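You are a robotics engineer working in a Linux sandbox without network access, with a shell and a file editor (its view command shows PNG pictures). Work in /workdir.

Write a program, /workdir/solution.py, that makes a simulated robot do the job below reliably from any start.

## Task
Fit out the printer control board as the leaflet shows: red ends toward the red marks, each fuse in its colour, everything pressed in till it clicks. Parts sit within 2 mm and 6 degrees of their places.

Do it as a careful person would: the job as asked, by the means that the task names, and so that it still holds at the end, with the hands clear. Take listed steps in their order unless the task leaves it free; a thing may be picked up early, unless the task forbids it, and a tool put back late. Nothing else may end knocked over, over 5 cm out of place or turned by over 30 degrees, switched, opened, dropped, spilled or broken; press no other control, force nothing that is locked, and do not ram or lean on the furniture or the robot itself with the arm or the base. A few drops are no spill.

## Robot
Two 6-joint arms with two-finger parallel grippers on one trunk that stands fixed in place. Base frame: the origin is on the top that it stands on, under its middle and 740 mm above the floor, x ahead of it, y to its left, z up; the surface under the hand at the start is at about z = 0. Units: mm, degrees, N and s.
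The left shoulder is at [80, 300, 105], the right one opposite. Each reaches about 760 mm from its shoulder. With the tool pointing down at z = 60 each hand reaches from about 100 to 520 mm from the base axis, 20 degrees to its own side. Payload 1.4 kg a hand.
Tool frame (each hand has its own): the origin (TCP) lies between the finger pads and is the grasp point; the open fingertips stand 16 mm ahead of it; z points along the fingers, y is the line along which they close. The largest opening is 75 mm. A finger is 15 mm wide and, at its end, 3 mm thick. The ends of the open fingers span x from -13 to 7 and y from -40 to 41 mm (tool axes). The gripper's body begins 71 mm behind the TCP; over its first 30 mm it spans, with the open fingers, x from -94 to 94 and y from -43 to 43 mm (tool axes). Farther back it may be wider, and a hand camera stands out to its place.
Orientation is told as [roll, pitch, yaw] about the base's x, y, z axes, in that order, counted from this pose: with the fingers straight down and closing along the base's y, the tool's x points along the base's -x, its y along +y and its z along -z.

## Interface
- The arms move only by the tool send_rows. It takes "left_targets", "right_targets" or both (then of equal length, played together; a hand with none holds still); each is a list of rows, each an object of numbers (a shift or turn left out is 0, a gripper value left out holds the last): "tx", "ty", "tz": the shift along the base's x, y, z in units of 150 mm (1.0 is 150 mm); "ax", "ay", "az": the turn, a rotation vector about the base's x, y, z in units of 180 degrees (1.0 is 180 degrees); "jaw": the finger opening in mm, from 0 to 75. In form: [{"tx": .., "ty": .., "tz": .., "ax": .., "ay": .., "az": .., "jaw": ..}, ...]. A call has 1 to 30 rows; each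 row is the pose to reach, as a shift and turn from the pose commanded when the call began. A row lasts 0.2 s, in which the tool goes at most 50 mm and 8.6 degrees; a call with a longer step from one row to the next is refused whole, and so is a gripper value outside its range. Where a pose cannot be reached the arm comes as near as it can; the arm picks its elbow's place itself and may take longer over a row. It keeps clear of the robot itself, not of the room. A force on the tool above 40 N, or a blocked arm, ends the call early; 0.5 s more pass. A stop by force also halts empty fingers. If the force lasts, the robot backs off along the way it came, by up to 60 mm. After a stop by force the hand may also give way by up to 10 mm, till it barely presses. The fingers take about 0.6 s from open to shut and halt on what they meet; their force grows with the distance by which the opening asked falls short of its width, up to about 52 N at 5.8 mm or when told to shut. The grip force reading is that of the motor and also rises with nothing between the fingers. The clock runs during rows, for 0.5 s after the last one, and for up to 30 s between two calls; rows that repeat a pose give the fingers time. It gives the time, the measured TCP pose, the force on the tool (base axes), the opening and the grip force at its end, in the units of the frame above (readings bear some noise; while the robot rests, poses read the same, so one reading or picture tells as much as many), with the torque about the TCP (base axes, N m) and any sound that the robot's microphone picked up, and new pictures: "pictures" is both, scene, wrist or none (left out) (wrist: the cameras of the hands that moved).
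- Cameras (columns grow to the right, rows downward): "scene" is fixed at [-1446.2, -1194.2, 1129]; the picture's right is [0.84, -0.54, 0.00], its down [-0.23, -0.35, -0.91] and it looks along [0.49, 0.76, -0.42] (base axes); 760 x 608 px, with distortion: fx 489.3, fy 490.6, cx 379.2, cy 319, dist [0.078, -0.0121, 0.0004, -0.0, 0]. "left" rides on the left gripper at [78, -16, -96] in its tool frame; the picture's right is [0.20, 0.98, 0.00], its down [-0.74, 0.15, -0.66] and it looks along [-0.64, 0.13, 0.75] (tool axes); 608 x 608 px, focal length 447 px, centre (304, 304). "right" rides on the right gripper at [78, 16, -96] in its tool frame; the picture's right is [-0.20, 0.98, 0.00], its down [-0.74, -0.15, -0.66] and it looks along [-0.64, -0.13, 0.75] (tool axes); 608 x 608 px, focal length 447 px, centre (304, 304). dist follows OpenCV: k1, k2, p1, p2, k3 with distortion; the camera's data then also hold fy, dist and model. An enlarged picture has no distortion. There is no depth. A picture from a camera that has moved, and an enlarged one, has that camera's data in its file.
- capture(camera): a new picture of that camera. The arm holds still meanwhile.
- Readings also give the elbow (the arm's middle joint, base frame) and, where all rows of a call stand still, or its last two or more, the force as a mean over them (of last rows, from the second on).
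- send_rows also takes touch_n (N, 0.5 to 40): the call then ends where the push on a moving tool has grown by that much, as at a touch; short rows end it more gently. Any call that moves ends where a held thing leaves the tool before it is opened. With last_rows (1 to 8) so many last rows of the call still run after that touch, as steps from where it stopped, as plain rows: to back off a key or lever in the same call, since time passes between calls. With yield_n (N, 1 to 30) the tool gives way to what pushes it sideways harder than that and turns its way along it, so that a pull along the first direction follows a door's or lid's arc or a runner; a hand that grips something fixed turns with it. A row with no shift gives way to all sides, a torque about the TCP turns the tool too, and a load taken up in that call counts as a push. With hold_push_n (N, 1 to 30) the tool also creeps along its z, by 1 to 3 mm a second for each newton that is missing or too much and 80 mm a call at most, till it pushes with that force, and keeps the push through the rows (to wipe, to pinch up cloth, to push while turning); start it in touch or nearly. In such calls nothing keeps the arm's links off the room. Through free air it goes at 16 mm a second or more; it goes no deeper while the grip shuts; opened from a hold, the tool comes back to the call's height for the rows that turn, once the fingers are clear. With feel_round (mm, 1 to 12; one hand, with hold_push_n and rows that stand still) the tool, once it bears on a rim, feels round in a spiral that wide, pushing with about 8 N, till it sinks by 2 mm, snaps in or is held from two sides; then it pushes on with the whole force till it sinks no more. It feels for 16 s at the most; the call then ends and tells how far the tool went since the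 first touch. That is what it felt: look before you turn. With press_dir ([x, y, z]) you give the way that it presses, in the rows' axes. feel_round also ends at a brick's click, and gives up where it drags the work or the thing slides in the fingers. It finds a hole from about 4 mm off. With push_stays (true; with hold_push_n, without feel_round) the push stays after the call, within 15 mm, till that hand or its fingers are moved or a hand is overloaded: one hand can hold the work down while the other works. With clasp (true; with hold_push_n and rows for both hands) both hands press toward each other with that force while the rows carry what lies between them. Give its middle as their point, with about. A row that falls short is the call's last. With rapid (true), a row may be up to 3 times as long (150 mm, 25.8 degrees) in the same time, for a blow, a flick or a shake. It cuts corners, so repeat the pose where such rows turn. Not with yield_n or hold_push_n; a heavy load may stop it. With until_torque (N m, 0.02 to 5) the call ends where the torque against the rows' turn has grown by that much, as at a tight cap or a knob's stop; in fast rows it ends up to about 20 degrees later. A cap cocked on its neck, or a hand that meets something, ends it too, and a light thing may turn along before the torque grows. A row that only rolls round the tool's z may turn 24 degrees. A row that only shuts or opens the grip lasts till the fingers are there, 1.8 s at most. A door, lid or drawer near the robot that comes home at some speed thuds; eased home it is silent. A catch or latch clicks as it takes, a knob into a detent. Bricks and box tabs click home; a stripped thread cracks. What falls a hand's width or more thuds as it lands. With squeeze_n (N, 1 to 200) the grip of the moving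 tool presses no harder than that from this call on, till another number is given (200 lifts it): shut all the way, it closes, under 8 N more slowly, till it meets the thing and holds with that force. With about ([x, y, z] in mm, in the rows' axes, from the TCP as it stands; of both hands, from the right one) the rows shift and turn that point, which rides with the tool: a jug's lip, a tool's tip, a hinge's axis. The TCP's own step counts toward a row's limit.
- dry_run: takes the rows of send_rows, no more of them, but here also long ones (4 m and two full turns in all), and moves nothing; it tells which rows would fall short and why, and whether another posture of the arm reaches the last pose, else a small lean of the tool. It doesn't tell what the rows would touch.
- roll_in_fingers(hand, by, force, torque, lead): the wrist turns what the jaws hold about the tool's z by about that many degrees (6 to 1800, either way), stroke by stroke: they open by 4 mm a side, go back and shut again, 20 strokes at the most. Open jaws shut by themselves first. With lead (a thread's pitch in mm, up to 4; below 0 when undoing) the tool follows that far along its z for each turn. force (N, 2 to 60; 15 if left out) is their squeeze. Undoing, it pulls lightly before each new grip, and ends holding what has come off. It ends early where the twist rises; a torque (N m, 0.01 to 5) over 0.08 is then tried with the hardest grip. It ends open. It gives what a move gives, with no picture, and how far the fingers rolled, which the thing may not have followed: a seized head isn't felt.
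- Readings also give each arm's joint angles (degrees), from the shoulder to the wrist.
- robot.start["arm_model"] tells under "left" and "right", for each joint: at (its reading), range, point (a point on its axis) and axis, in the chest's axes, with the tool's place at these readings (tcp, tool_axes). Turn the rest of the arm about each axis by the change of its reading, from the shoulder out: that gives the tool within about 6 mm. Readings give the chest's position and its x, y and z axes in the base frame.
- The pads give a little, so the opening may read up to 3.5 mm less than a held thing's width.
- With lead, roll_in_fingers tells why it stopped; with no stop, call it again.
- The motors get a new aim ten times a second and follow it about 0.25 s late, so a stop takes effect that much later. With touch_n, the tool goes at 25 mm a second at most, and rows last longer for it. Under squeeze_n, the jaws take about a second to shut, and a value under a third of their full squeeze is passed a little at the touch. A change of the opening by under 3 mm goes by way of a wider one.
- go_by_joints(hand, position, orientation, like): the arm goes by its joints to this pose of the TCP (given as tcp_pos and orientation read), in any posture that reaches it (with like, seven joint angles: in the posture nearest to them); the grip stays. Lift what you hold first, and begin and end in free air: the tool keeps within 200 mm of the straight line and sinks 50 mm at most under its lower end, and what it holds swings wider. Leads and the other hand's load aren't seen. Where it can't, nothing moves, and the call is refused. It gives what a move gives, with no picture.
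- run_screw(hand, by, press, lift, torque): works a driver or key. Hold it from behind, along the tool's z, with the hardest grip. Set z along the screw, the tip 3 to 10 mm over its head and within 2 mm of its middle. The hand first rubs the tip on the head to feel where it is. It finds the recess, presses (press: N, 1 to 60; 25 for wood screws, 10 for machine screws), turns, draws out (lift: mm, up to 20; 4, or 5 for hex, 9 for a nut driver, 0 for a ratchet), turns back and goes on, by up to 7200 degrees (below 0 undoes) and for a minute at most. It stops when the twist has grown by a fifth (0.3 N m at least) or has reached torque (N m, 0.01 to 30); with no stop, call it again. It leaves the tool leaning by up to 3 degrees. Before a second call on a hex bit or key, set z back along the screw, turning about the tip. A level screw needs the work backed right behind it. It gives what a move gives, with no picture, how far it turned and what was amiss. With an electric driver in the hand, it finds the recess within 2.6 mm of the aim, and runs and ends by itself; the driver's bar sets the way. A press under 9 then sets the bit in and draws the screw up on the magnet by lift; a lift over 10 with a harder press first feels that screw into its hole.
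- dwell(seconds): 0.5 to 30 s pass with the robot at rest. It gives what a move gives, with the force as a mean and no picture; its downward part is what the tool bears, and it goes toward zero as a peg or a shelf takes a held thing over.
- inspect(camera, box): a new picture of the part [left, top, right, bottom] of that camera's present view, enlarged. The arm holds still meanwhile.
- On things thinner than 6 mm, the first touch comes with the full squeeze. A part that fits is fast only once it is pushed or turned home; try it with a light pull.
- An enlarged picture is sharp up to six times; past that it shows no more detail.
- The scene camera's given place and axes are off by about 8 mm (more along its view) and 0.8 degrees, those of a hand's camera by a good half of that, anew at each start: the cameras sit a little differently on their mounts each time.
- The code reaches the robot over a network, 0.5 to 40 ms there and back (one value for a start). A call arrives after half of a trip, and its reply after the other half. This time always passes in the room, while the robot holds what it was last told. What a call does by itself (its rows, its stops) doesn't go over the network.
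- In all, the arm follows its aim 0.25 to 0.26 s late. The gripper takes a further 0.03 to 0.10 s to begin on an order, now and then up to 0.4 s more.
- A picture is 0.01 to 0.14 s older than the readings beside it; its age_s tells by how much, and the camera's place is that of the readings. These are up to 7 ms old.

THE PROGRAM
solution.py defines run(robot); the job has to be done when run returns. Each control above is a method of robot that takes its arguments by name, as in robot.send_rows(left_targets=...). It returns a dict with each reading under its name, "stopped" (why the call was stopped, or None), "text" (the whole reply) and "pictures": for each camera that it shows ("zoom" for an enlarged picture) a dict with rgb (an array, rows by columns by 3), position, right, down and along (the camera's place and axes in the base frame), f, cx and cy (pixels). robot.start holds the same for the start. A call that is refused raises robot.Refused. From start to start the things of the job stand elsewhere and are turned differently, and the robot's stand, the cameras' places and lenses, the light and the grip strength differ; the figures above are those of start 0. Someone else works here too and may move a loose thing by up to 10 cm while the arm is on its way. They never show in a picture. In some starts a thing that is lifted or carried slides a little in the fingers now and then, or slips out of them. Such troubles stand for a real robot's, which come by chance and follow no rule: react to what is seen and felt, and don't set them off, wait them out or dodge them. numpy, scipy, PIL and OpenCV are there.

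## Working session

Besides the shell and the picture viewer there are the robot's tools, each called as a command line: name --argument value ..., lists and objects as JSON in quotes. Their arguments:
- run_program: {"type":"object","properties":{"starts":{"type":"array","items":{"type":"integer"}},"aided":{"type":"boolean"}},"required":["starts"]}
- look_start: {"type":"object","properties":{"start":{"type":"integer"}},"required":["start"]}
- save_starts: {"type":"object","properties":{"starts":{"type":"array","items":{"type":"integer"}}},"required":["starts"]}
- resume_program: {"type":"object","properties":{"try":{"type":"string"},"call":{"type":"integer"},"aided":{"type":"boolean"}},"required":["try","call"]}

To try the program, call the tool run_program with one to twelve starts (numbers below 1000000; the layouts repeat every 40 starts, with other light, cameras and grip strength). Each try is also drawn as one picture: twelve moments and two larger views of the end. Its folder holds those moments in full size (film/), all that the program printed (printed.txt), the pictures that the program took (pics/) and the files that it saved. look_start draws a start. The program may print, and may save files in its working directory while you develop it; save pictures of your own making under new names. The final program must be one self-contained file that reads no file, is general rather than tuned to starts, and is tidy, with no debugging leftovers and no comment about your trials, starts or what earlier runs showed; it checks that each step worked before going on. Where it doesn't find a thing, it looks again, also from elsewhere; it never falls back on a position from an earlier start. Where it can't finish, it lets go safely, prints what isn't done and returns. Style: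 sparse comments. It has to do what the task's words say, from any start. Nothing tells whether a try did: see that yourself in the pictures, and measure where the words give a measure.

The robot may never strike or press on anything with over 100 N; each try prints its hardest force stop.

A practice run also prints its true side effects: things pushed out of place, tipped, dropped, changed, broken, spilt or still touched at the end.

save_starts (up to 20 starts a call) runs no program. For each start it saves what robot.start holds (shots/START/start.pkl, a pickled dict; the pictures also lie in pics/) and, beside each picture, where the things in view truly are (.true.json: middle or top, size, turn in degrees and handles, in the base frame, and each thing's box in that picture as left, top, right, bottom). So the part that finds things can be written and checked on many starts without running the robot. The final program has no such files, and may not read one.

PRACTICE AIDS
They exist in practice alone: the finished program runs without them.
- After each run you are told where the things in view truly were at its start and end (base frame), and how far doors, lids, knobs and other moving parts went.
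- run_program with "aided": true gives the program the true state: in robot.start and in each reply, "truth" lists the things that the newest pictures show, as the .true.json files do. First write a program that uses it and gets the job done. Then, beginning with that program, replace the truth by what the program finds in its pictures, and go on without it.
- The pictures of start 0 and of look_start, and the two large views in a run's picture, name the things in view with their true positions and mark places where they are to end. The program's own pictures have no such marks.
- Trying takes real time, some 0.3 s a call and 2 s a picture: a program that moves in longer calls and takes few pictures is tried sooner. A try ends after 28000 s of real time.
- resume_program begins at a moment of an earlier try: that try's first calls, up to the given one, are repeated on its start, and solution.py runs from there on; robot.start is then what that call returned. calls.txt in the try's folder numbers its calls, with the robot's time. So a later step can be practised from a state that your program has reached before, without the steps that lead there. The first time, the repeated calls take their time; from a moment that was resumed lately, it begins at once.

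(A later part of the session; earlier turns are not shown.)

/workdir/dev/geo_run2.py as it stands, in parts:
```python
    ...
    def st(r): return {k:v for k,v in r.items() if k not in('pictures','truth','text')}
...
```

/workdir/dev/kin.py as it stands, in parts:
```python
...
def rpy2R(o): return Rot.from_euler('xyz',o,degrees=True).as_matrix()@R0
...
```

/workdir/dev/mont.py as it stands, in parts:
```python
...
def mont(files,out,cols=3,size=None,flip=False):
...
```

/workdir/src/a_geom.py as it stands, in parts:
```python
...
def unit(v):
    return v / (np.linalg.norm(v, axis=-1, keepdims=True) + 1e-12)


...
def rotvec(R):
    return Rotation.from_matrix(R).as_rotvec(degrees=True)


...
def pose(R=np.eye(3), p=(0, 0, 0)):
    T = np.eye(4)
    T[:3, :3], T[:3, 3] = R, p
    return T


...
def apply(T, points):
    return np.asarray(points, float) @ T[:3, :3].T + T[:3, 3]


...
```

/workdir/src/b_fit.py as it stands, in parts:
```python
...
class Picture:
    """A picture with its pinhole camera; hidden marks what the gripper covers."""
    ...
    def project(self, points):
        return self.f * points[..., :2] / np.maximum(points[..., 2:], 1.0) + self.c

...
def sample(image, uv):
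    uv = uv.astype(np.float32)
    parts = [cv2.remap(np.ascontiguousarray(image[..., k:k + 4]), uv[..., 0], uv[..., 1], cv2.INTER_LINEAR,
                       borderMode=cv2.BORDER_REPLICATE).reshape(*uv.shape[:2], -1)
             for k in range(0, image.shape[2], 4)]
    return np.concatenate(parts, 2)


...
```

```bash
cd /workdir; cat dev/lib.py dev/kin.py dev/cal_board.py dev/cal_parts.py; cat solution.py
```

```text
import glob,pickle,json,sys,time
exec(''.join(open(f).read() for f in sorted(glob.glob('/workdir/src/[a-z]_*.py'))))
from mont import mont
np.set_printoptions(precision=2,suppress=True,linewidth=180)
def overlay(shape,T,pic,reach=3,up=1):
    im=cv2.resize(pic.rgb[...,::-1],None,fx=up,fy=up,interpolation=cv2.INTER_CUBIC).copy()
    m=match_edges(shape,T,pic,reach,True)
    if m:
        uv=(pic.project(apply(T,m['points']))+.5)*up-.5
        for p,w,o in zip(uv,m['weight'],m['offset']):
            cv2.circle(im,tuple((p*16).astype(int).tolist()),16,(0,255,255) if w>0 and abs(o)<1.5 else (255,0,255),-1,cv2.LINE_AA,4)
    return im
def loadpic(png):
    d=json.load(open(png[:-4]+'.json')); d['rgb']=cv2.imread(png)[...,::-1]; return Picture(d)
import numpy as np, pickle
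from scipy.spatial.transform import Rotation as Rot
R0=np.diag([-1.,1,-1])
def rpy2R(o): return Rot.from_euler('xyz',o,degrees=True).as_matrix()@R0
def R2rpy(R): return Rot.from_matrix(R@R0.T).as_euler('xyz',degrees=True)
def rv(v):
    th=np.linalg.norm(v)
    if th<1e-12: return np.eye(3)
    k=v/th; K=np.array([[0,-k[2],k[1]],[k[2],0,-k[0]],[-k[1],k[0],0]])
    return np.eye(3)+np.sin(th)*K+(1-np.cos(th))*K@K
IDX=[0,1,3,4,5,6]
class Kin:
    def __init__(s,m,chest=(0,0,105.1)):
        s.at=np.array(m['at'])[IDX]; s.rng=np.array(m['range'])[IDX]
        s.pt=np.array(m['point'])[IDX]+chest; s.ax=np.array(m['axis'])[IDX]; s.ax/=np.linalg.norm(s.ax,axis=1)[:,None]
        s.tcp=np.array(m['tcp'])+chest; s.R=np.array(m['tool_axes']).T
    def fk(s,q,jac=False):
        R=np.eye(3); t=np.zeros(3); P=[];A=[]
        for i in range(6):
            P.append(R@s.pt[i]+t); A.append(R@s.ax[i])
            Ri=rv(s.ax[i]*np.radians(q[i]-s.at[i]))
            t=t+R@(s.pt[i]-Ri@s.pt[i]); R=R@Ri
        p=R@s.tcp+t; Rt=R@s.R
        if jac:
            J=np.array([np.r_[np.cross(a,p-pp),a] for a,pp in zip(A,P)]).T
            return p,Rt,J,np.array(P)
        return p,Rt
    def ik(s,p,R,q0=None,lim=True):
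        q=s.at.copy() if q0 is None else np.array(q0,float)
        for it in range(60):
            pp,RR,J,_=s.fk(q,True)
            e=np.r_[p-pp,200*Rot.from_matrix(R@RR.T).as_rotvec()]
            if np.linalg.norm(e)<0.05: break
            J[3:]*=200
            dq=np.degrees(np.linalg.solve(J.T@J+25*np.eye(6),J.T@e))
            dq*=min(1,25/np.abs(dq).max())
            q=q+dq
            if lim: q=np.clip(q,s.rng[:,0],s.rng[:,1])
        return q,np.linalg.norm(e)
if __name__=='__main__':
    d=pickle.load(open('../shots/0/start.pkl','rb'))
    k=Kin(d['arm_model']['left'])
    np.set_printoptions(precision=1,suppress=True,linewidth=200)
    for z in [10,40,100,150,200,260]:
        for r in [40,80,120,160,200,300,400,500,550]:
            q,e=k.ik(np.array([60+r,300,z]),rpy2R([0,0,0]),lim=False)
            print(z,r,q,round(e,1))
from calib import *
P=dict(W=210,D=104,zt=35,pitch=33,dy=22,sp=12.7,sw=5.2,sl=23.1,sh=8.5,mw=18,md=5.6,my=38.5,wx=74,wy=-26,wsp=18,wmw=22,wmy=-7.4,wmx=74,
 rx=-78,bx=-46,fy=-27,fw=8.1,fl=22.1,fh=8.5,t1=-8.5,t2=30.7,ty=-29.4,tw=25,tl=12.8,th=7.5,cx=11,cy=-7,cs=14,ch=1.5,px=96,py=22,pr=3,ph=12,ky=45,kh=7,kr=3,ox=0,oy=0,psh=30,pw=215,pd=115)
def build(P):
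    g=type('g',(),P); z=g.zt
    b=[box(GREEN,(g.W,g.D,1.6),z-1.6,g.ox,g.oy)]
    for k in range(-2,3):
        b+=[box(DARK,(g.sw,g.sl,g.sh),z,k*g.pitch+s*g.sp/2,g.dy,0.1) for s in (-1,1)]+[box(RED,(g.mw,g.md,0.1),z,k*g.pitch,g.my)]
    b+=[box(DARK,(g.sw,g.sl,g.sh),z,g.wx+s*g.wsp/2,g.wy,0.1) for s in (-1,1)]+[box(RED,(g.wmw,g.md,0.1),z,g.wmx,g.wmy)]
    b+=[box(RED,(g.fw,g.fl,g.fh),z,g.rx,g.fy,0.2),box(BLUE,(g.fw,g.fl,g.fh),z,g.bx,g.fy,0.2)]
    b+=[box(GREEN,(g.tw,g.tl,g.th),z,x,g.ty,0.2) for x in (g.t1,g.t2)]
    b+=[box(DARK,(g.cs,g.cs,g.ch),z,g.cx,g.cy)]
    b+=[box(GOLD,(2*g.pr,2*g.pr,g.ph),z,s*g.px,g.py,2.9) for s in (-1,1)]
    b+=[box(NONE,(2*g.kr,2*g.kr,g.kh),z,(k-1.5)*g.pitch,g.ky) for k in range(4)]
    return b
if __name__=='__main__':
    L=pickle.load(open('../runs/012_start0/geo.pkl','rb'))
    sh=Shape(build(P),2.0)
    items=[(Picture(l[3]),pose(rot([0,0,-2]),[347,66,0])) for l in L if l[0]=='board']
    items+=[(loadpic('../runs/005_start0/pics/008_left.png'),pose(rot([0,0,-2]),[347,66,0])),(loadpic('../runs/011_start3/pics/005_left.png'),pose(rot([0,0,-35]),[244,-56,0])),(loadpic('../runs/010_start9/pics/021_right.png'),pose(rot([0,0,70]),[303,-39,0])),(loadpic('../runs/010_start9/pics/005_left.png'),pose(rot([0,0,70]),[303,-39,0]))]
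    pics=[];Ts=[]
    for p,B in items:
        pa=Patch(p,[304,304],304+200,250)
        s,q,T=max((pa.slide(sh,inv(p.T)@B@pose(rot([0,0,a])),50) for a in (-4,-2,0,2,4)),key=lambda x:x[0])
        T,f,_=fit(sh,T,[(p,np.eye(4))],(4,3,2,1.5,1),(0.7,))
        
        if f>.25: pics.append(p);Ts.append(T)
    free=[k for k in P if k not in('zt','pitch','dy','ky','kh','kr','psh','pw','pd')]
    P,Ts,sh=calibrate(build,P,free,pics,Ts,2.0,((1,0),(0.7,1),(0.5,1),(0.4,1),(0.3,1)))
    mont([overlay(sh,Ts[k],pics[k]) for k in (6,11,13)],'/tmp/m.png',3,540)
from calib import *
def driver(P):
    g=type('g',(),P)
    b=[box(PALE,(g.w,g.l-g.rl,g.t),g.z,0,-g.rl/2,0.05),box(RED,(g.rw,g.rl+g.ro,g.rt),g.rz,0,g.l/2-g.rl/2+g.ro/2,0.1),box(RED,(g.bw,g.bl,g.bh),g.z+g.t,0,g.by,0.4)]
    b+=[box(DARK,(g.hw,g.hl,g.z-g.pz),g.pz,s*6.35,0) for s in (-1,1)]
    b+=[box(BLUE,(g.sw,g.sl,g.sb),g.z+g.t,0,g.sy,0.1)]
    b+=[box(BLUE,(g.ft,g.sl,g.sh-g.sb),g.z+g.t+g.sb,k*(g.sw-g.ft)/4,g.sy,0.15) for k in range(-2,3)]
    b+=[box(GOLD,(g.pw,g.pw,g.pz-g.p0),g.p0,s*6.35,(k-3.5)*2.54) for s in(-1,1) for k in range(8)]
    return b
Pd=dict(w=15.2,l=20.3,rl=3.2,t=1.6,z=8.5,rw=15.4,ro=0.1,rt=1.8,rz=8.4,bw=9,bl=3,bh=5,by=8.5,hw=2.5,hl=20.3,pz=6,sw=9.4,sl=13,sb=2,sy=-1.3,ft=1,sh=12,pw=.64,p0=0)
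def fuse(P):
    g=type('g',(),P)
    return [box(BLUE,(g.ht,g.hw,g.hh),g.z+g.bh,0,0,0.4),box(BLUE,(g.t,g.w,g.bh),g.z,0,0,0.5)]+[box(PALE,(g.kt,g.kw,g.z-g.k0),g.k0,0,s*g.ky) for s in(-1,1)]
Pf=dict(ht=5.1,hw=19.1,hh=2,z=6.5,bh=10.3,t=4,w=18.6,kt=.7,kw=5.2,k0=0,ky=4.65)
def term(P):
    g=type('g',(),P)
    b=[box(GREEN,(g.w,g.d,g.h),g.z,0,0,0.6),box(GREEN,(g.pw,g.pd,g.z-g.p0),g.p0,0,0,0.3)]
    b+=[box(DARK,(g.hw,g.d+.1,g.hh),g.hz,(k-1.5)*g.hp,0) for k in range(4)]
    b+=[box(PALE,(g.sd,g.sd,.1),g.z+g.h,(k-1.5)*g.hp,0) for k in range(4)]
    return b
Pt=dict(w=20.3,d=12.6,h=15,z=8,pw=19,pd=7.5,p0=0,hw=3.2,hh=3.6,hz=11.5,hp=5.08,sd=3)
def wifi(P):
    g=type('g',(),P)
    b=[box(DARK,(g.w,g.l-g.rl,g.t),g.z,0,g.y-g.rl/2,0.05),box(RED,(g.rw,g.rl+g.ro,g.rt),g.rz,0,g.y+g.l/2-g.rl/2+g.ro/2,0.05),box(PALE,(g.bw,g.bl,g.bh),g.z+g.t,0,g.by,0.5)]
    b+=[box(DARK,(2.5,20.3,g.z-g.pz),g.pz,s*g.px,0) for s in (-1,1)]
    b+=[box(GOLD,(g.pw,g.pw,g.pz-g.p0),g.p0,s*g.px,(k-3.5)*2.54) for s in(-1,1) for k in range(8)]
    b+=[box(GOLD,(g.pw,g.pw,.6),g.z+g.t,s*g.px,(k-3.5)*2.54) for s in(-1,1) for k in range(8)]
    return b
Pw=dict(w=22,l=27,y=0,rl=3.3,t=1.6,z=8.5,rw=22.2,ro=0.1,rt=1.8,rz=8.4,bw=13,bl=18,bh=4.4,by=-1.5,pz=6,px=9,pw=.64,p0=0)
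def bridge(P):
    g=type('g',(),P)
    return [box(TEAL,(g.l,g.w,g.t),g.z,0,0,0.2)]+[box(TEAL,(g.lt,g.lw,g.z-g.l0),g.l0,s*g.lx,0,0.2) for s in(-1,1)]+[box(DARK,(g.fs,g.fs,g.fh),g.z+g.t,s*g.fx,0,1.5) for s in(-1,1)]
Pb=dict(l=206,w=44,t=3,z=31,lt=14,lw=44,l0=0,lx=96,fs=40,fh=10,fx=39)
L=pickle.load(open('../runs/012_start0/geo.pkl','rb'))
out=[]
for tag,build,P,fixed,W in [('driver',driver,Pd,('z','l'),pose(rot([0,0,124]),[401,357,6])),('fuse',fuse,Pf,('z','hw'),None),('term',term,Pt,('z','hp'),pose(rot([0,0,-31]),[272,-240,6])),('wifi',wifi,Pw,('z','px'),pose(rot([0,0,-96]),[343,-128,6])),('bridge',bridge,Pb,('z','l'),pose(rot([0,0,-127]),[418,-288,3]))]:
    if len(sys.argv)>1 and tag not in sys.argv: continue
    step=2 if tag=='bridge' else .7
    sh=Shape(build(P),step); pics=[];Ts=[]
    if W is None:
        R=rot([0,0,-26])@rot([0,86,0]); Ws=[pose(rot([0,0,a])@R,np.array([171,-15,2.5])-rot([0,0,a])@R@sh.centre) for a in (0,90,180,270)]
    else: Ws=[W]
    for l in L:
        if l[0]!=tag: continue
        p=Picture(l[3]); pa=Patch(p,[304,304],454,150)
        s,q,T=max((pa.slide(sh,inv(p.T)@W@pose(rot([0,0,a])),30) for a in (-4,0,4) for W in Ws),key=lambda x:x[0])
        T,f,_=fit(sh,T,[(p,np.eye(4))],(2,1.5,1,1,.6),(0.5,))
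        if f>.3: pics.append(p);Ts.append(T)
    print(tag,len(pics))
    P,Ts,sh=calibrate(build,P,[k for k in P if k not in fixed],pics,Ts,step,((1.5,0),(1,0),(1,0),(0.7,1),(0.5,1),(0.4,1),(0.3,1),(0.25,1)))
    out+=[overlay(sh,Ts[k],pics[k])[80:560,60:540] for k in (0,-1)]
mont(out,'/tmp/m2.png',4,400)
import numpy as np, pickle
from scipy.spatial.transform import Rotation as Rot
R0=np.diag([-1.,1,-1])
def rpy2R(o): return Rot.from_euler('xyz',o,degrees=True).as_matrix()@R0
def R2rpy(R): return Rot.from_matrix(R@R0.T).as_euler('xyz',degrees=True)
def rv(v):
    th=np.linalg.norm(v)
    if th<1e-12: return np.eye(3)
    k=v/th; K=np.array([[0,-k[2],k[1]],[k[2],0,-k[0]],[-k[1],k[0],0]])
    return np.eye(3)+np.sin(th)*K+(1-np.cos(th))*K@K
IDX=[0,1,3,4,5,6]
class Kin:
    def __init__(s,m,chest=(0,0,105.1)):
        s.at=np.array(m['at'])[IDX]; s.rng=np.array(m['range'])[IDX]
        s.pt=np.array(m['point'])[IDX]+chest; s.ax=np.array(m['axis'])[IDX]; s.ax/=np.linalg.norm(s.ax,axis=1)[:,None]
        s.tcp=np.array(m['tcp'])+chest; s.R=np.array(m['tool_axes']).T
    def fk(s,q,jac=False):
        R=np.eye(3); t=np.zeros(3); P=[];A=[]
        for i in range(6):
            P.append(R@s.pt[i]+t); A.append(R@s.ax[i])
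            Ri=rv(s.ax[i]*np.radians(q[i]-s.at[i]))
            t=t+R@(s.pt[i]-Ri@s.pt[i]); R=R@Ri
        p=R@s.tcp+t; Rt=R@s.R
        if jac:
            J=np.array([np.r_[np.cross(a,p-pp),a] for a,pp in zip(A,P)]).T
            return p,Rt,J,np.array(P)
        return p,Rt
    def ik(s,p,R,q0=None,lim=True):
        q=s.at.copy() if q0 is None else np.array(q0,float)
        for it in range(60):
            pp,RR,J,_=s.fk(q,True)
            e=np.r_[p-pp,200*Rot.from_matrix(R@RR.T).as_rotvec()]
            if np.linalg.norm(e)<0.05: break
            J[3:]*=200
            dq=np.degrees(np.linalg.solve(J.T@J+25*np.eye(6),J.T@e))
            dq*=min(1,25/np.abs(dq).max())
            q=q+dq
            if lim: q=np.clip(q,s.rng[:,0],s.rng[:,1])
        return q,np.linalg.norm(e)
def run(robot):
    L=[]
    K={h:Kin(robot.start['arm_model'][h]) for h in ('left','right')}
    def go(h,p,o):
        try: return robot.go_by_joints(hand=h,position=list(map(float,p)),orientation=list(map(float,o)))
        except robot.Refused as e: print('refused',h,p,o)
    def st(r): return {k:v for k,v in r.items() if k not in('pictures','truth','text')}
    go('left',[330,120,150],[0,0,0])
    go('right',[330,-90,200],[0,-50,90])
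    for yaw in (0,-45,-90,-135,60):
        r=go('left',[330,120,150],[0,0,yaw])
        for j in (30,):
            r=robot.send_rows(left_targets=[dict(jaw=j)]*2)
            L.append(('side',yaw,st(r),robot.capture(camera='right')['pictures']['right']))
            L.append(('sidez',yaw,st(r),robot.inspect(camera='right',box=[200,110,410,320])['pictures']['zoom']))
    go('left',[330,400,260],[0,-50,30]); go('right',[330,-400,260],[0,-50,-10])
    for h in ('left','right'):
        for j in (75,60,45,30,20,10,0):
            r=robot.send_rows(**{h+'_targets':[dict(jaw=j)]*3})
            L.append(('own',h,st(r),robot.capture(camera=h)['pictures'][h]))
    r=go('left',[330,300,100],[0,0,0])
    out=[]
    for ax in ('tx','ty','tz'):
        for d in [1,1,1,1,1,1,-1,-1,-1,-1,-1,-1,.3,.3,.3,.3,5,-5,5,-5]:
            r2=robot.send_rows(left_targets=[{ax:d/150}])
            out.append('%s %s %s %s F %s t %s'%(ax,d,np.round(np.array(r2['left_tcp_pos'])-r['left_tcp_pos'],1),r2['left_orientation'],r2['left_ft_force'],r2['clock'])); r=r2
    open('steps.txt','w').write('\n'.join(out))
    pickle.dump(L,open('geo.pkl','wb'))
```

```bash
cd /workdir; cat dev/cal_finger.py dev/calib.py dev/mont.py; cat dev/sv2.py | head -60
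```

```text
from lib import *
from kin import rpy2R
from scipy.optimize import least_squares
from scipy.sparse import lil_matrix
def tool(st,h): return pose(rpy2R(st[h+'_orientation']),st[h+'_tcp_pos'])
data=[]
L=pickle.load(open('../runs/013_start0/geo.pkl','rb'))
for l in L:
    if l[0]=='own': data.append((('0',l[1]),Picture(l[3]),tool(l[2],l[1]),l[2][l[1]+'_grip_width']))
for s in range(1,16):
    d=pickle.load(open(f'../shots/{s}/start.pkl','rb'))
    for h in ('left','right'): data.append(((s,h),Picture(d['pictures'][h]),tool(d,h),d[h+'_grip_width']))
keys=list(dict.fromkeys(d[0] for d in data))
print((inv(data[0][2])@data[0][1].T),(inv(data[7][2])@data[7][1].T),[d[1].f for d in data[14::6]])
LV=np.array([[16,-6,4,0,1.5],[14.5,-7.5,5,0,2.3],[-4,-17,8,0.6,6.5],[-25,-30,10,1.5,15],[-45,-43,12,2.2,24]],float)
def rails(LV,s,w):
    return np.array([[[x,s*(w/2+y),z] for x,y in ((x1,o),(x1,i),(x0,i),(x0,o))] for z,x0,x1,i,o in LV])
def sd(P,poly):
    h=poly[cv2.convexHull(poly.astype(np.float32),returnPoints=False).ravel()]
    e=unit(np.roll(h,-1,0)-h); n=e[:,::-1]*[1,-1]
    return ((P[:,None]-h)*n).sum(2).max(1)
def res(LV,x,d,P):
    T=inv(inv(d[2])@d[1].T)@pose(rot(x[3:]),x[:3])
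    r=[]
    for s in (-1,1):
        uv=d[1].project(apply(T,rails(LV,s,d[3])))
        r+=[sd(P,uv[k:k+2].reshape(-1,2)) for k in range(len(LV)-1)]
    return np.min(r,0)
pts=[]
for d in data:
    g=d[1].smooth.max(2); m=(g<75).astype(np.uint8); m=cv2.morphologyEx(m,cv2.MORPH_OPEN,np.ones((3,3)))
    n,lab=cv2.connectedComponents(m); m=(lab==lab[590,300]).astype(np.uint8)
    c=np.vstack([c[:,0] for c in cv2.findContours(m,cv2.RETR_EXTERNAL,cv2.CHAIN_APPROX_NONE)[0]]).astype(float)
    c=c[(c[:,1]<390)&(c[:,0]>8)&(c[:,0]<600)]
    gx,gy=cv2.Sobel(g,5,1,0),cv2.Sobel(g,5,0,1); mag=np.hypot(gx,gy); ci=c.astype(int)
    nn=unit(np.c_[gx[ci[:,1],ci[:,0]],gy[ci[:,1],ci[:,0]]]); ts=np.arange(-3,3.01,.25)
    pr=sample(mag[...,None],c[:,None]+ts[None,:,None]*nn[:,None])[...,0]; w=pr**4
    c=c+nn*((w*ts).sum(1)/w.sum(1))[:,None]; c=c[pr.max(1)>70]
    c=c[np.abs(res(LV,np.zeros(6),d,c))<30]
    pts.append(c[::2 if d[0][0]=='0' else 4])
free=np.ones(LV.shape,bool); free[0,0]=free[0,3]=free[1,3]=free[3,0]=free[4,0]=False
nf=free.sum()
def unpack(v):
    A=LV.copy(); A[free]=v[:nf]; return A,v[nf:].reshape(-1,6)
def F(v):
    A,xs=unpack(v)
    return np.concatenate([res(A,xs[keys.index(d[0])],d,P) for d,P in zip(data,pts)]+[(xs/[4,4,4,.4,.4,.4]).ravel()*.5,(v[:nf]-LV[free])*.05])
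v=np.r_[LV[free],np.zeros(6*len(keys))]
S=lil_matrix((len(F(v)),len(v))); a=0
for d,P in zip(data,pts):
    k=keys.index(d[0]); S[a:a+len(P),:nf]=1; S[a:a+len(P),nf+6*k:nf+6*k+6]=1; a+=len(P)
for j in range(6*len(keys)): S[a+j,nf+j]=1
for j in range(nf): S[a+6*len(keys)+j,j]=1
from scipy.optimize._numdiff import approx_derivative
for sc in (6,6,4,3,2,2,1,1,1,.7,.7,.7):
    r=F(v); J=approx_derivative(F,v,method='2-point',abs_step=1e-3,sparsity=S).toarray(); w=np.ones(len(r)); w[:a]=1/(1+(r[:a]/sc)**2)
    v=v-np.linalg.solve(J.T@(J*w[:,None])+1e-3*np.eye(len(v)),J.T@(w*r))
A,xs=unpack(v); print(A); print(np.median(np.abs(F(v)[:a]))); print(xs[:8]); print(xs.mean(0),xs.std(0))
from lib import *
def calibrate(build,P,free,pics,Ts,step,rounds=((1.0,0),(0.6,1),(0.4,1),(0.3,1),(0.3,1)),prior=1.0):
    P=dict(P); P0=dict(P); counts=Shape(build(P),step).counts
    for reach,fine in rounds:
        sh=Shape(build(P),step,counts)
        D=[]
        for k in free:
            Q=dict(P); Q[k]+=0.01; D.append(Shape(build(Q),step,counts))
        ms=[match_edges(sh,T,p,max(2.5,reach*p.f/apply(T,sh.centre)[2]),fine) for p,T in zip(pics,Ts)]
        n=len(free); N=n+6*len(pics); x=np.zeros(N); JJ=[];rr=[];ww=[];cc=[]
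        for j,(p,T,m) in enumerate(zip(pics,Ts,ms)):
            if not m: continue
            q=apply(T,m['points'])
            r=((m['target']-p.project(q))*m['normal']).sum(1)
            g=np.c_[m['normal'],-(m['normal']*q[:,:2]).sum(1)/q[:,2]]*(p.f/q[:,2:])@T[:3,:3]
            J=np.zeros((len(r),N)); J[:,n+6*j:n+6*j+6]=np.c_[g,np.radians(np.cross(m['points']-sh.centre,g))]
            for i,d in enumerate(D): J[:,i]=((d.rounded(m['index'],m['out'],m['outline'])-m['points'])*g).sum(1)/0.01
            JJ.append(J);rr.append(r);ww.append(m['weight']);cc.append(0*r+max(2.5,reach*p.f/apply(T,sh.centre)[2]))
        J=np.vstack(JJ);r=np.concatenate(rr);w0=np.concatenate(ww);c=np.concatenate(cc)
        for cut in (1,.6,.4,.3,.3):
            w=w0/(1+((r-J@x)/(cut*c))**2)**2
            H=J.T@(J*w[:,None])+np.diag([prior]*n+[1e-3]*(N-n)); b=J.T@(w*r); b[:n]+=prior*np.array([P0[k]-P[k] for k in free])
            x=np.linalg.solve(H,b)
        e=r-J@x
        for i,k in enumerate(free): P[k]+=x[i]
        Ts=[nudge(T,x[n+6*j:n+6*j+6],sh.centre) for j,T in enumerate(Ts)]
        print('reach',reach,'n',len(r),'matched',(w0>0).mean().round(2),'mad px',np.median(np.abs(e[w0>0])).round(3))
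    sd=np.sqrt(np.diag(np.linalg.inv(H)))[:n]
    print(', '.join('%s=%.2f(%.2f)'%(k,P[k],s) for k,s in zip(free,sd)))
    return P,Ts,Shape(build(P),step)
import sys, cv2, numpy as np
def mont(files,out,cols=3,size=None,flip=False):
    ims=[cv2.imread(f) if isinstance(f,str) else f for f in files]
    if size: ims=[cv2.resize(i,(size,int(size*i.shape[0]/i.shape[1])),interpolation=cv2.INTER_AREA) for i in ims]
    if flip: ims=[i[::-1,::-1].copy() for i in ims]
    h=max(i.shape[0] for i in ims); w=max(i.shape[1] for i in ims)
    rows=(len(ims)+cols-1)//cols
    M=np.zeros((rows*h,cols*w,3),np.uint8)
    for k,i in enumerate(ims):
        r,c=divmod(k,cols); M[r*h:r*h+i.shape[0],c*w:c*w+i.shape[1]]=i
        if isinstance(files[k],str): cv2.putText(M,files[k].split('/')[-1][:-4],(c*w+3,r*h+14),0,0.45,(0,255,255),1)
    cv2.imwrite(out,M)
if __name__=='__main__':
    a=sys.argv[1:]
    mont(a[4:],a[0],int(a[1]),int(a[2]),a[3]=='1')
from sv import cam,d
from kin import *
import cv2
im=cv2.imread('../runs/009_start4/pics/012_left.png'); 
m=np.ones((608,608),np.uint8)
cv2.fillPoly(m,[np.array([[290,235],[312,235],[345,330],[440,440],[440,608],[40,608],[55,470],[150,470],[160,420]])],0)
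m[:15]=0;m[-15:]=0;m[:,:15]=0;m[:,-15:]=0
X,Y=np.meshgrid(np.arange(60,680,20),np.arange(-120,700,20)); G=np.c_[X.ravel(),Y.ravel(),0*X.ravel()+10]
G=G[(np.hypot(G[:,0],G[:,1])>80)&(np.hypot(G[:,0]-40,G[:,1]-300)>80)&(np.hypot(G[:,0]-60,G[:,1]-300)<680)]
k=Kin(d['arm_model']['left']); Rc,tc=cam('left')
C=[]
for q1 in range(-90,70,15):
  for q2 in (-45,-30,-15,0,15):
    for s in (75,82,90):
      for q6,q7 in ((62,110),(118,-110),(55,90),(125,-90)):
        q=[q1,q2,s-q2,85,q6,q7]
        p,R=k.fk(q); c=p+R@tc
        if p[2]<(300 if p[0]>430 else 220): continue
        if min(np.hypot(*p[:2]),np.hypot(*c[:2]))<170 or p[1]<-40: continue
        D=(G-c)@(R@Rc); u=304+447*D[:,0]/D[:,2]; v=304+447*D[:,1]/D[:,2]
        ok=(D[:,2]>0)&(u>0)&(u<607)&(v>0)&(v<607); ok[ok]=m[v[ok].astype(int),u[ok].astype(int)]>0
        ok&=(c[2]/np.linalg.norm(G-c,axis=1))>np.cos(np.radians(38))
        C.append((q,ok,p,c))
w=np.ones(len(G))
cnt=np.zeros(len(G))
for i in range(7):
    b=max(C,key=lambda c:w[c[1]].sum()); cnt+=b[1]; w=0.15**cnt
    print(b[0],b[2],b[3],round((cnt>0).mean(),2),round((cnt>1).mean(),2))
    if i==4: print(G[cnt==0][:,:2].tolist())
```

```bash
cd /workdir/dev; cat > /tmp/v.py <<'E'
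import sys; sys.path.insert(0,'/workdir/dev')
from lib import *
L=pickle.load(open('/workdir/runs/013_start0/geo.pkl','rb'))
own=[l for l in L if l[0]=='own']
ims=[own[k][3]['rgb'][...,::-1] for k in (0,3,6)]+[cv2.imread('/workdir/shots/%d/pics/000_left.png'%s) for s in (5,11,17)]
mont(ims,'/tmp/m.png',3,560)
E
python /tmp/v.py; ls /workdir/shots/5 /workdir/shots/5/pics
```

```text
/workdir/shots/5:
pics
start.pkl

/workdir/shots/5/pics:
000_left.json
000_left.png
000_left.true.json
000_right.json
000_right.png
000_right.true.json
000_scene.json
000_scene.png
000_scene.true.json
```

View /tmp/m.png

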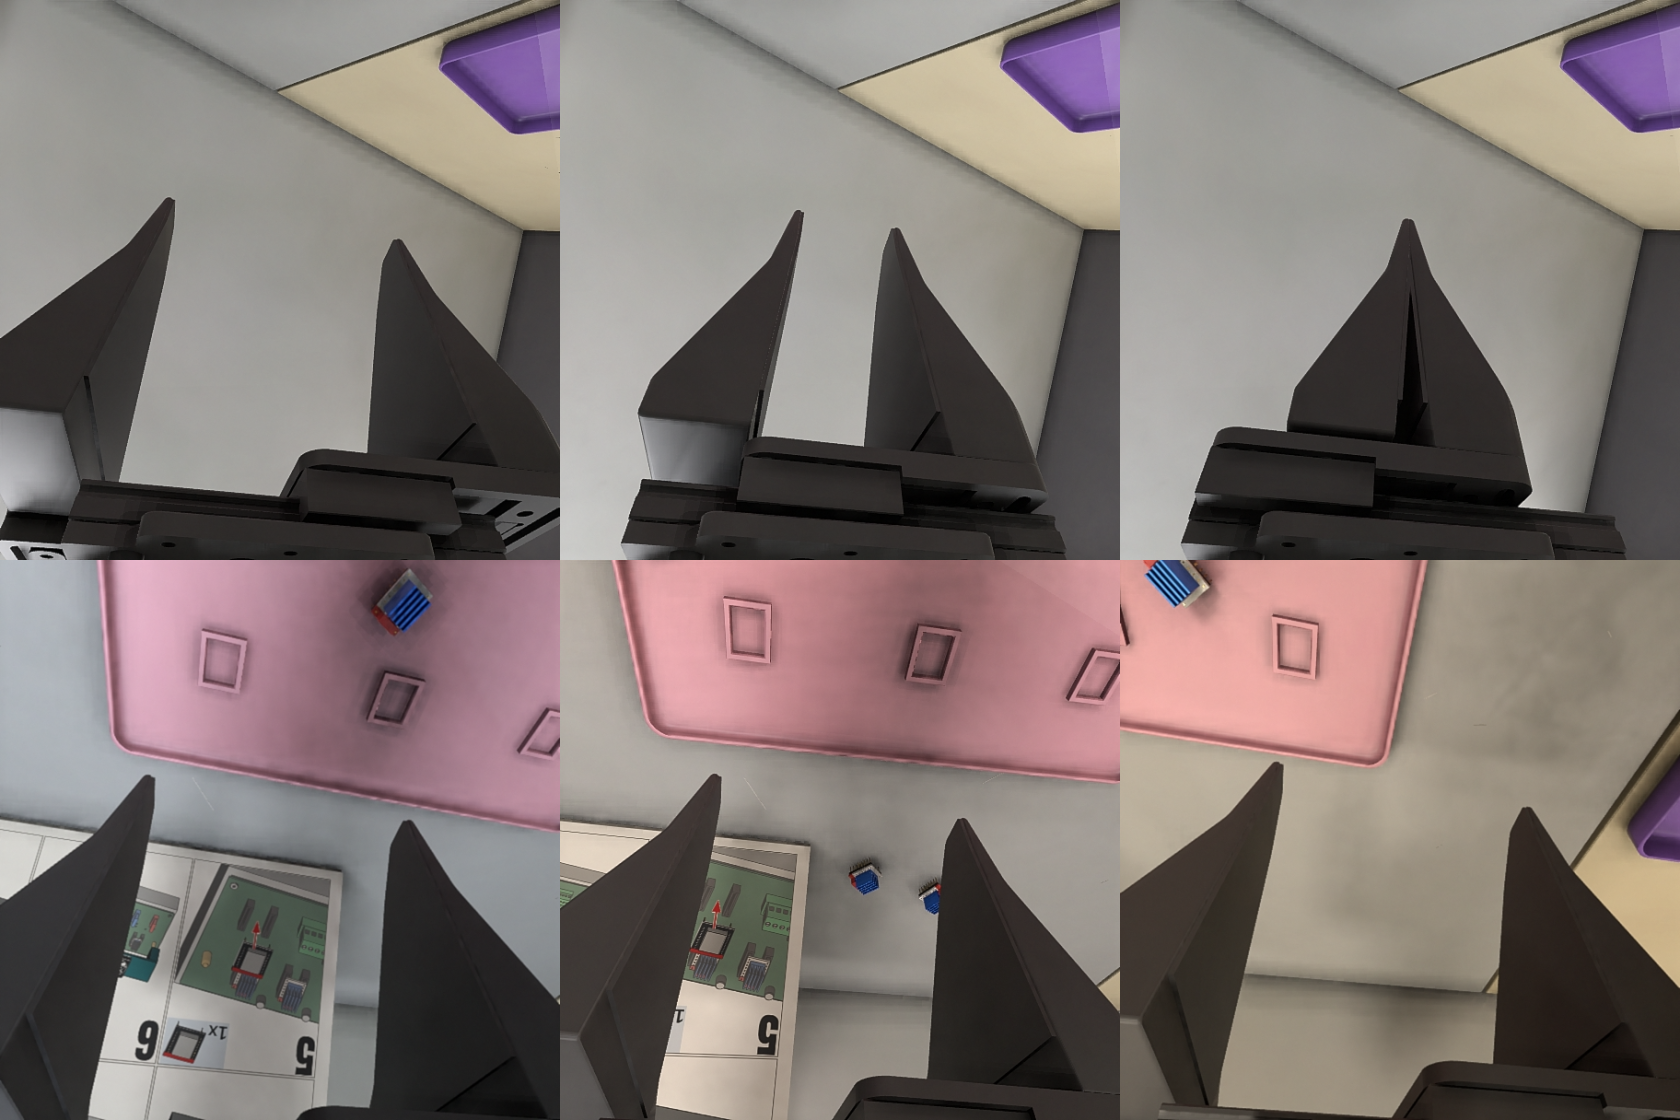

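```bash
cd /workdir/dev; cat > cal_finger2.py <<'E'
from lib import *
from kin import rpy2R
def tool(st,h): return pose(rpy2R(st[h+'_orientation']),st[h+'_tcp_pos'])
data=[]
L=pickle.load(open('../runs/013_start0/geo.pkl','rb'))
for l in L:
    if l[0]=='own': data.append((('0',l[1]),Picture(l[3]),tool(l[2],l[1]),l[2][l[1]+'_grip_width']))
for s in range(1,40):
    d=pickle.load(open(f'../shots/{s}/start.pkl','rb'))
    for h in ('left','right'):
        p=Picture(d['pictures'][h]); p.maps=None
        data.append(((s,h),p,tool(d,h),d[h+'_grip_width']))
keys=list(dict.fromkeys(d[0] for d in data))
LV=np.array([[16,-5,4,0,1.2],[14.5,-7,5.5,0,2.2],[-6,-22,6.5,0.6,6.5],[-25,-36,6.5,1.5,14],[-45,-43,6.5,2.2,23]],float)
def rails(LV,s,w):
    return np.array([[[x,s*(w/2+y),z] for x,y in ((x1,o),(x1,i),(x0,i),(x0,o))] for z,x0,x1,i,o in LV])
def sd(P,poly):
    h=poly[cv2.convexHull(poly.astype(np.float32),returnPoints=False).ravel()]
    e=unit(np.roll(h,-1,0)-h); n=e[:,::-1]*[1,-1]
    return ((P[:,None]-h)*n).sum(2).max(1)
def TT(x,d): return inv(inv(d[2])@d[1].T)@pose(rot(x[3:]),x[:3])
def res(LV,x,d,P):
    T=TT(x,d); r=[]
    for s in (-1,1):
        uv=d[1].project(apply(T,rails(LV,s,d[3])))
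        r+=[sd(P,uv[k:k+2].reshape(-1,2)) for k in range(len(LV)-1)]
    return np.min(r,0)
pts=[];x0={}
from scipy.optimize import least_squares
for d in data:
    g=d[1].smooth.max(2); m=(g<75).astype(np.uint8); m=cv2.morphologyEx(m,cv2.MORPH_OPEN,np.ones((3,3)))
    n,lab=cv2.connectedComponents(m); m=(lab==lab[590,300]).astype(np.uint8)
    c=np.vstack([c[:,0] for c in cv2.findContours(m,cv2.RETR_EXTERNAL,cv2.CHAIN_APPROX_NONE)[0]]).astype(float)
    c=c[(c[:,1]<390)&(c[:,0]>8)&(c[:,0]<600)]
    gx,gy=cv2.Sobel(g,5,1,0),cv2.Sobel(g,5,0,1); mag=np.hypot(gx,gy); ci=c.astype(int)
    nn=unit(np.c_[gx[ci[:,1],ci[:,0]],gy[ci[:,1],ci[:,0]]]); ts=np.arange(-3,3.01,.25)
    pr=sample(mag[...,None],c[:,None]+ts[None,:,None]*nn[:,None])[...,0]; w=pr**4
    c=c+nn*((w*ts).sum(1)/w.sum(1))[:,None]; c=c[pr.max(1)>70]
    if d[0] not in x0:
        best=min((np.minimum(np.abs(res(LV,np.r_[t,0,0,0],d,c[::6])),6).mean(),t) for t in itertools.product(range(-8,9,4),repeat=3))
        x=np.r_[best[1]]*1.
        for sc in (5,2): x=least_squares(lambda x:res(LV,np.r_[x,0,0,0],d,c[::4]),x,loss='cauchy',f_scale=sc).x
        x0[d[0]]=np.r_[x,0,0,0]
    c=c[np.abs(res(LV,x0[d[0]],d,c))<10]
    pts.append(c[::2 if d[0][0]=='0' else 4])
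free=np.ones(LV.shape,bool); free[0,0]=free[1,0]=free[0,3]=free[1,3]=free[3,0]=free[4,0]=free[0,1]=False
nf=free.sum(); A=LV.copy(); xs=np.array([x0[k] for k in keys])
for sc in (3,2,2,1,1,1,.7,.7,.5,.5):
    N=nf+xs.size; H=np.zeros((N,N)); b=np.zeros(N); allr=[]
    for d,P in zip(data,pts):
        k=keys.index(d[0]); r=res(A,xs[k],d,P); J=[]
        for j in range(nf):
            B=A.copy(); v=B[free]; v[j]+=.01; B[free]=v; J.append((res(B,xs[k],d,P)-r)/.01)
        for j in range(6): J.append((res(A,xs[k]+.01*np.eye(6)[j],d,P)-r)/.01)
        J=np.array(J).T; w=1/(1+(r/sc)**2); ix=np.r_[:nf,nf+6*k:nf+6*k+6]
        H[np.ix_(ix,ix)]+=J.T@(J*w[:,None]); b[ix]-=J.T@(w*r); allr.append(r)
    pw=np.r_[np.full(nf,.5),np.tile(1/np.array([3,3,3,.3,.3,.3])**2,len(keys))]
    H+=np.diag(pw); b-=pw*np.r_[A[free]-LV[free],xs.ravel()]
    dx=np.linalg.solve(H,b); A[free]+=dx[:nf]; xs+=dx[nf:].reshape(-1,6)
    print(sc,np.median(np.abs(np.concatenate(allr))))
print(A); print(xs[:8]); print(xs.mean(0),xs.std(0),np.median(xs,0))
for h in ('left','right'):
    Ts=np.array([inv(TT(xs[keys.index(d[0])],d)) for d in data if d[0][1]==h and d[0][0]!='0'])
    Rs=np.array([inv(d[2])@d[1].T for d in data if d[0][1]==h and d[0][0]!='0'])
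    print(h,'true',Ts[:,:3,3].mean(0),Ts[:,:3,3].std(0),'rep',Rs[:,:3,3].mean(0),Rs[:,:3,3].std(0))
    print(' rot sd true',np.std([rotvec(T[:3,:3]@Ts[0][:3,:3].T) for T in Ts],0),'rep',np.std([rotvec(T[:3,:3]@Rs[0][:3,:3].T) for T in Rs],0))
pickle.dump((A,keys,xs),open('/tmp/fing.pkl','wb'))
out=[]
for j in (0,3,6,14,15,20):
    d=data[j]; im=cv2.resize(d[1].rgb[...,::-1],None,fx=2,fy=2); T=TT(xs[keys.index(d[0])],d)
    for s in (-1,1):
        uv=(d[1].project(apply(T,rails(A,s,d[3])))+.5)*2-.5
        for k in range(4): cv2.polylines(im,[(uv[:,k]*16).astype(np.int32)],False,(0,255,255),1,cv2.LINE_AA,4)
    out.append(im[350:950,150:1050])
mont(out,'/tmp/m.png',2,850)
E
time python cal_finger2.py
```

```text
3 1.1162783908015075
2 0.3777730518447586
2 0.2791356926795938
1 0.2582816491405491
1 0.2407611244713701
1 0.23408022432769826
0.7 0.23204308143683375
0.7 0.22699663483814914
0.5 0.22627284488809796
0.5 0.22307893915489602
[[ 16.    -5.     4.4    0.     1.2 ]
 [ 14.5   -7.57   6.15   0.     2.47]
 [-10.43 -29.42   5.18   0.55   7.64]
 [-25.   -38.9    5.56   1.76  13.27]
 [-45.   -43.45   4.91   2.95  22.31]]
[[-0.08  1.39  5.92 -0.02  0.41  0.15]
 [ 2.98 -1.   -2.45  0.11  0.26  0.13]
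 [-5.96 -0.16  9.35  0.24  0.12 -0.13]
 [ 6.47  2.97 -5.74  0.28 -0.01 -0.29]
 [ 1.33  0.57  6.08  0.35 -0.28 -0.38]
 [ 1.58 -7.25 -1.47  0.09  0.07  0.04]
 [ 6.74 -0.08 -3.17 -0.01  0.15 -0.07]
 [-0.69  0.31 -2.95  0.02  0.26 -0.07]]
[ 0.19 -0.39  0.42 -0.03  0.01 -0.03] [4.44 3.01 6.14 0.24 0.19 0.17] [ 0.26 -0.24 -0.78 -0.01 -0.    0.01]
left true [ 78.84 -16.13 -96.82] [3.81 2.64 5.17] rep [ 78.23 -16.19 -95.85] [0.82 0.61 0.38]
 rot sd true [0.22 0.17 0.19] rep [0.05 0.05 0.05]
right true [ 77.17  17.16 -97.06] [4.53 3.13 6.73] rep [ 78.11  16.21 -97.29] [0.69 0.53 0.61]
 rot sd true [0.25 0.21 0.17] rep [0.05 0.05 0.05]
real	0m48.685s
user	0m47.983s
sys	0m1.016s
```

View /tmp/m.png

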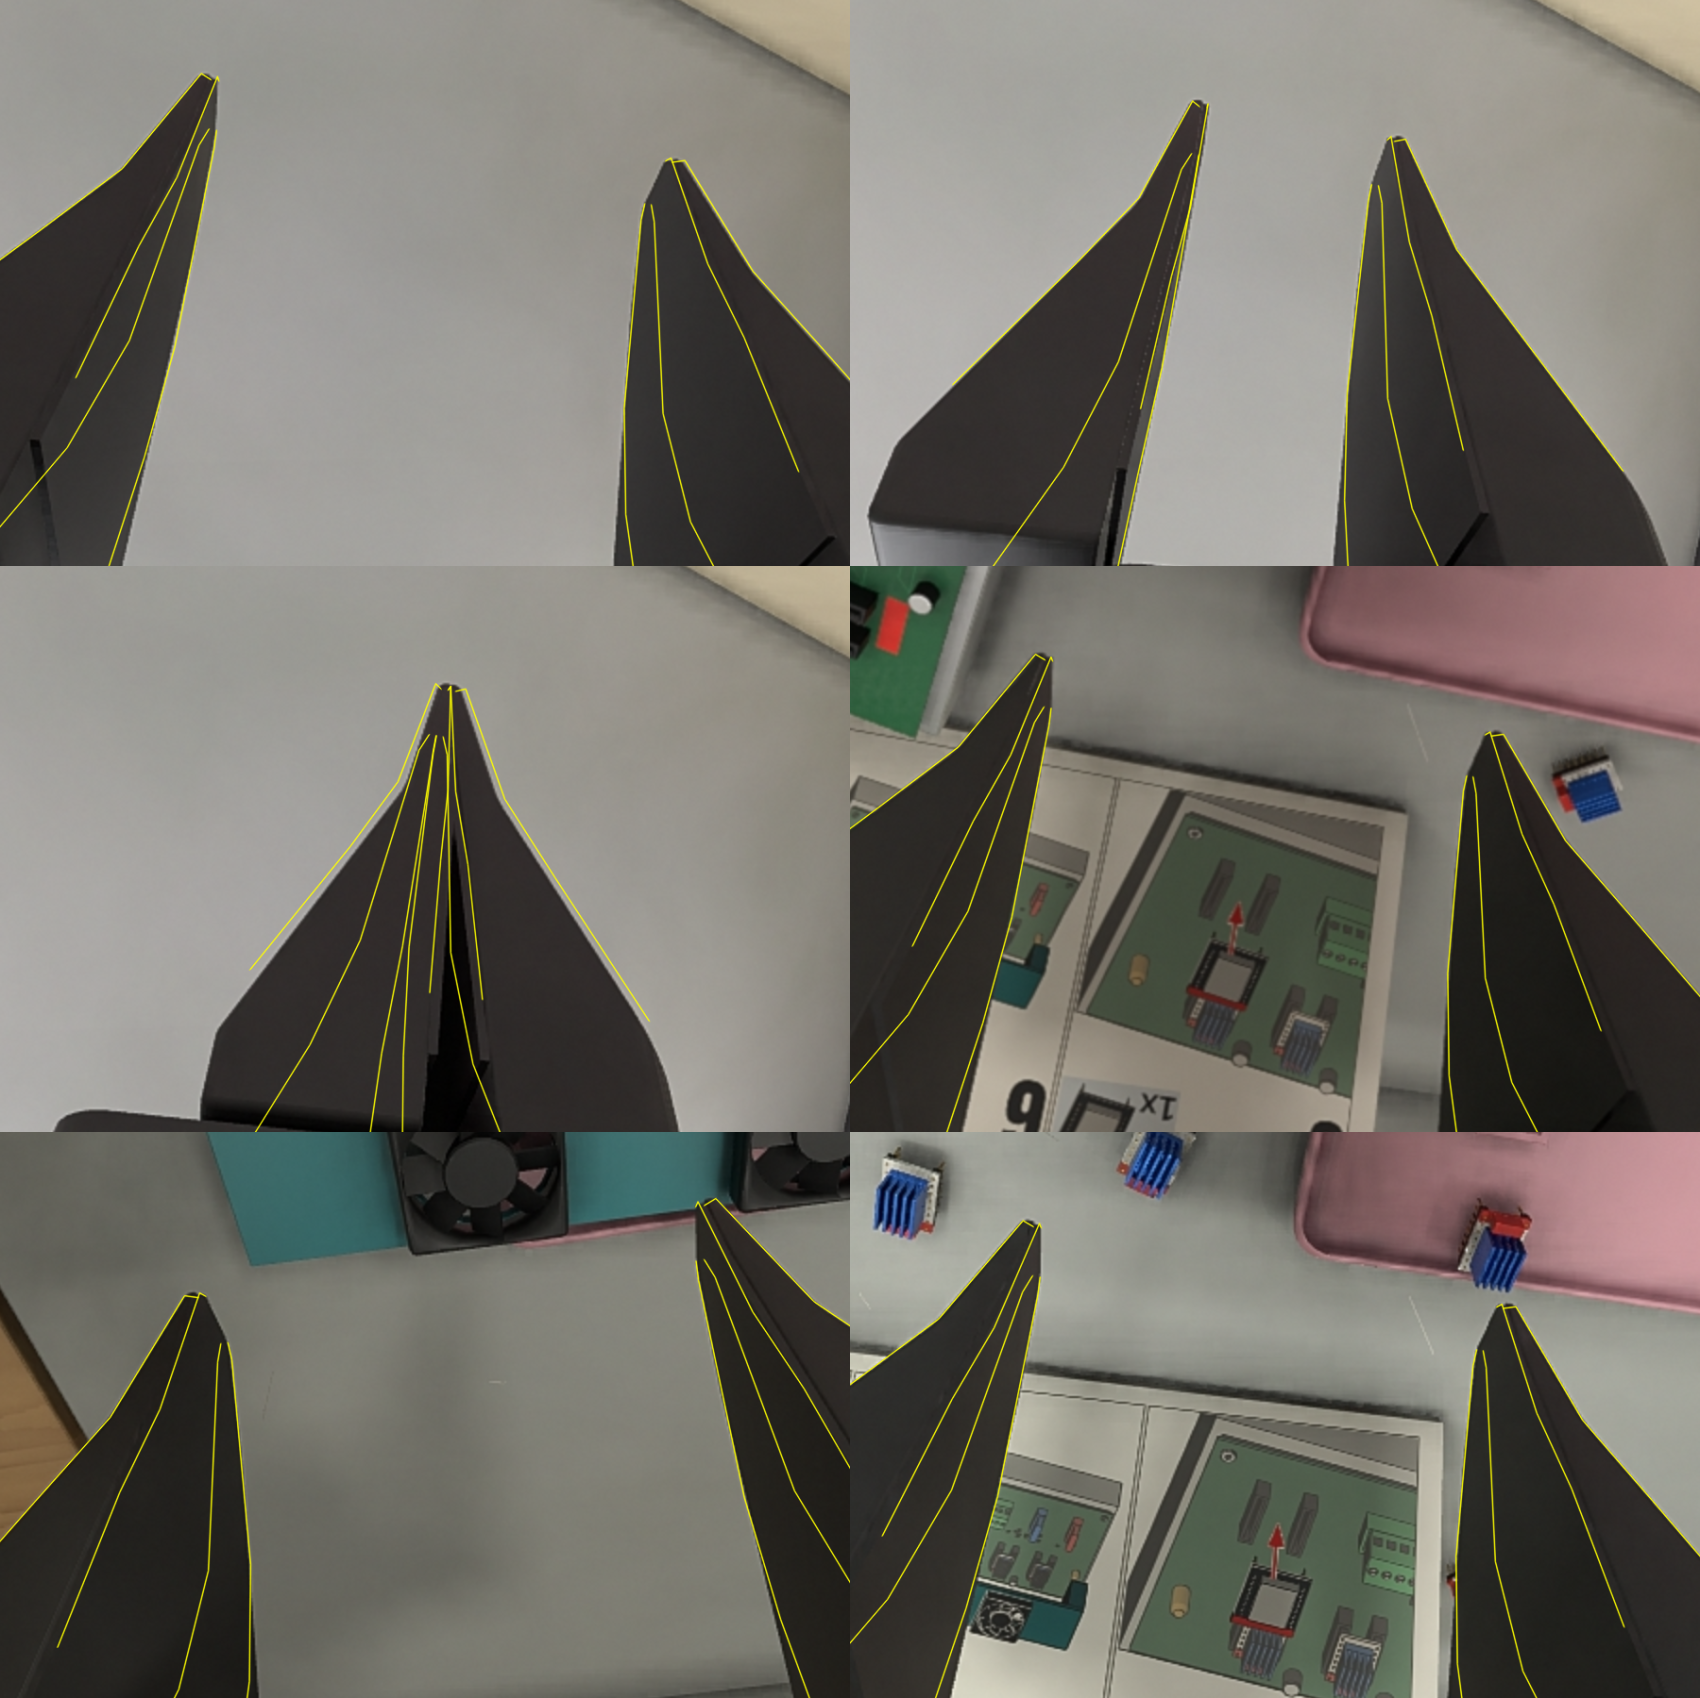

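```bash
cd /workdir/dev; cat > /tmp/v.py <<'E'
import sys; sys.path.insert(0,'/workdir/dev')
from lib import *
from kin import rpy2R
L=pickle.load(open('/workdir/runs/013_start0/geo.pkl','rb'))
ims=[]
for l in L:
    if l[0]=='side':
        p=Picture(l[3]); im=p.rgb[...,::-1].copy(); im=(255*(im/255.)**0.6).astype(np.uint8)
        T=inv(p.T)@pose(rpy2R(l[2]['left_orientation']),l[2]['left_tcp_pos'])
        for a,c in ((X,(0,0,255)),(Y,(0,255,0)),(Z,(255,0,0))):
            uv=p.project(apply(T,[0*a,50*a])).astype(int); cv2.line(im,tuple(uv[0].tolist()),tuple(uv[1].tolist()),c,1)
        q=p.project(apply(T,[[-94,-43,-71],[94,-43,-71],[94,43,-71],[-94,43,-71]])).astype(np.int32); cv2.polylines(im,[q],True,(0,255,255),1)
        ims.append(im)
mont(ims,'/tmp/m.png',3,560)
E
python /tmp/v.py
```

```text
(no output)
```

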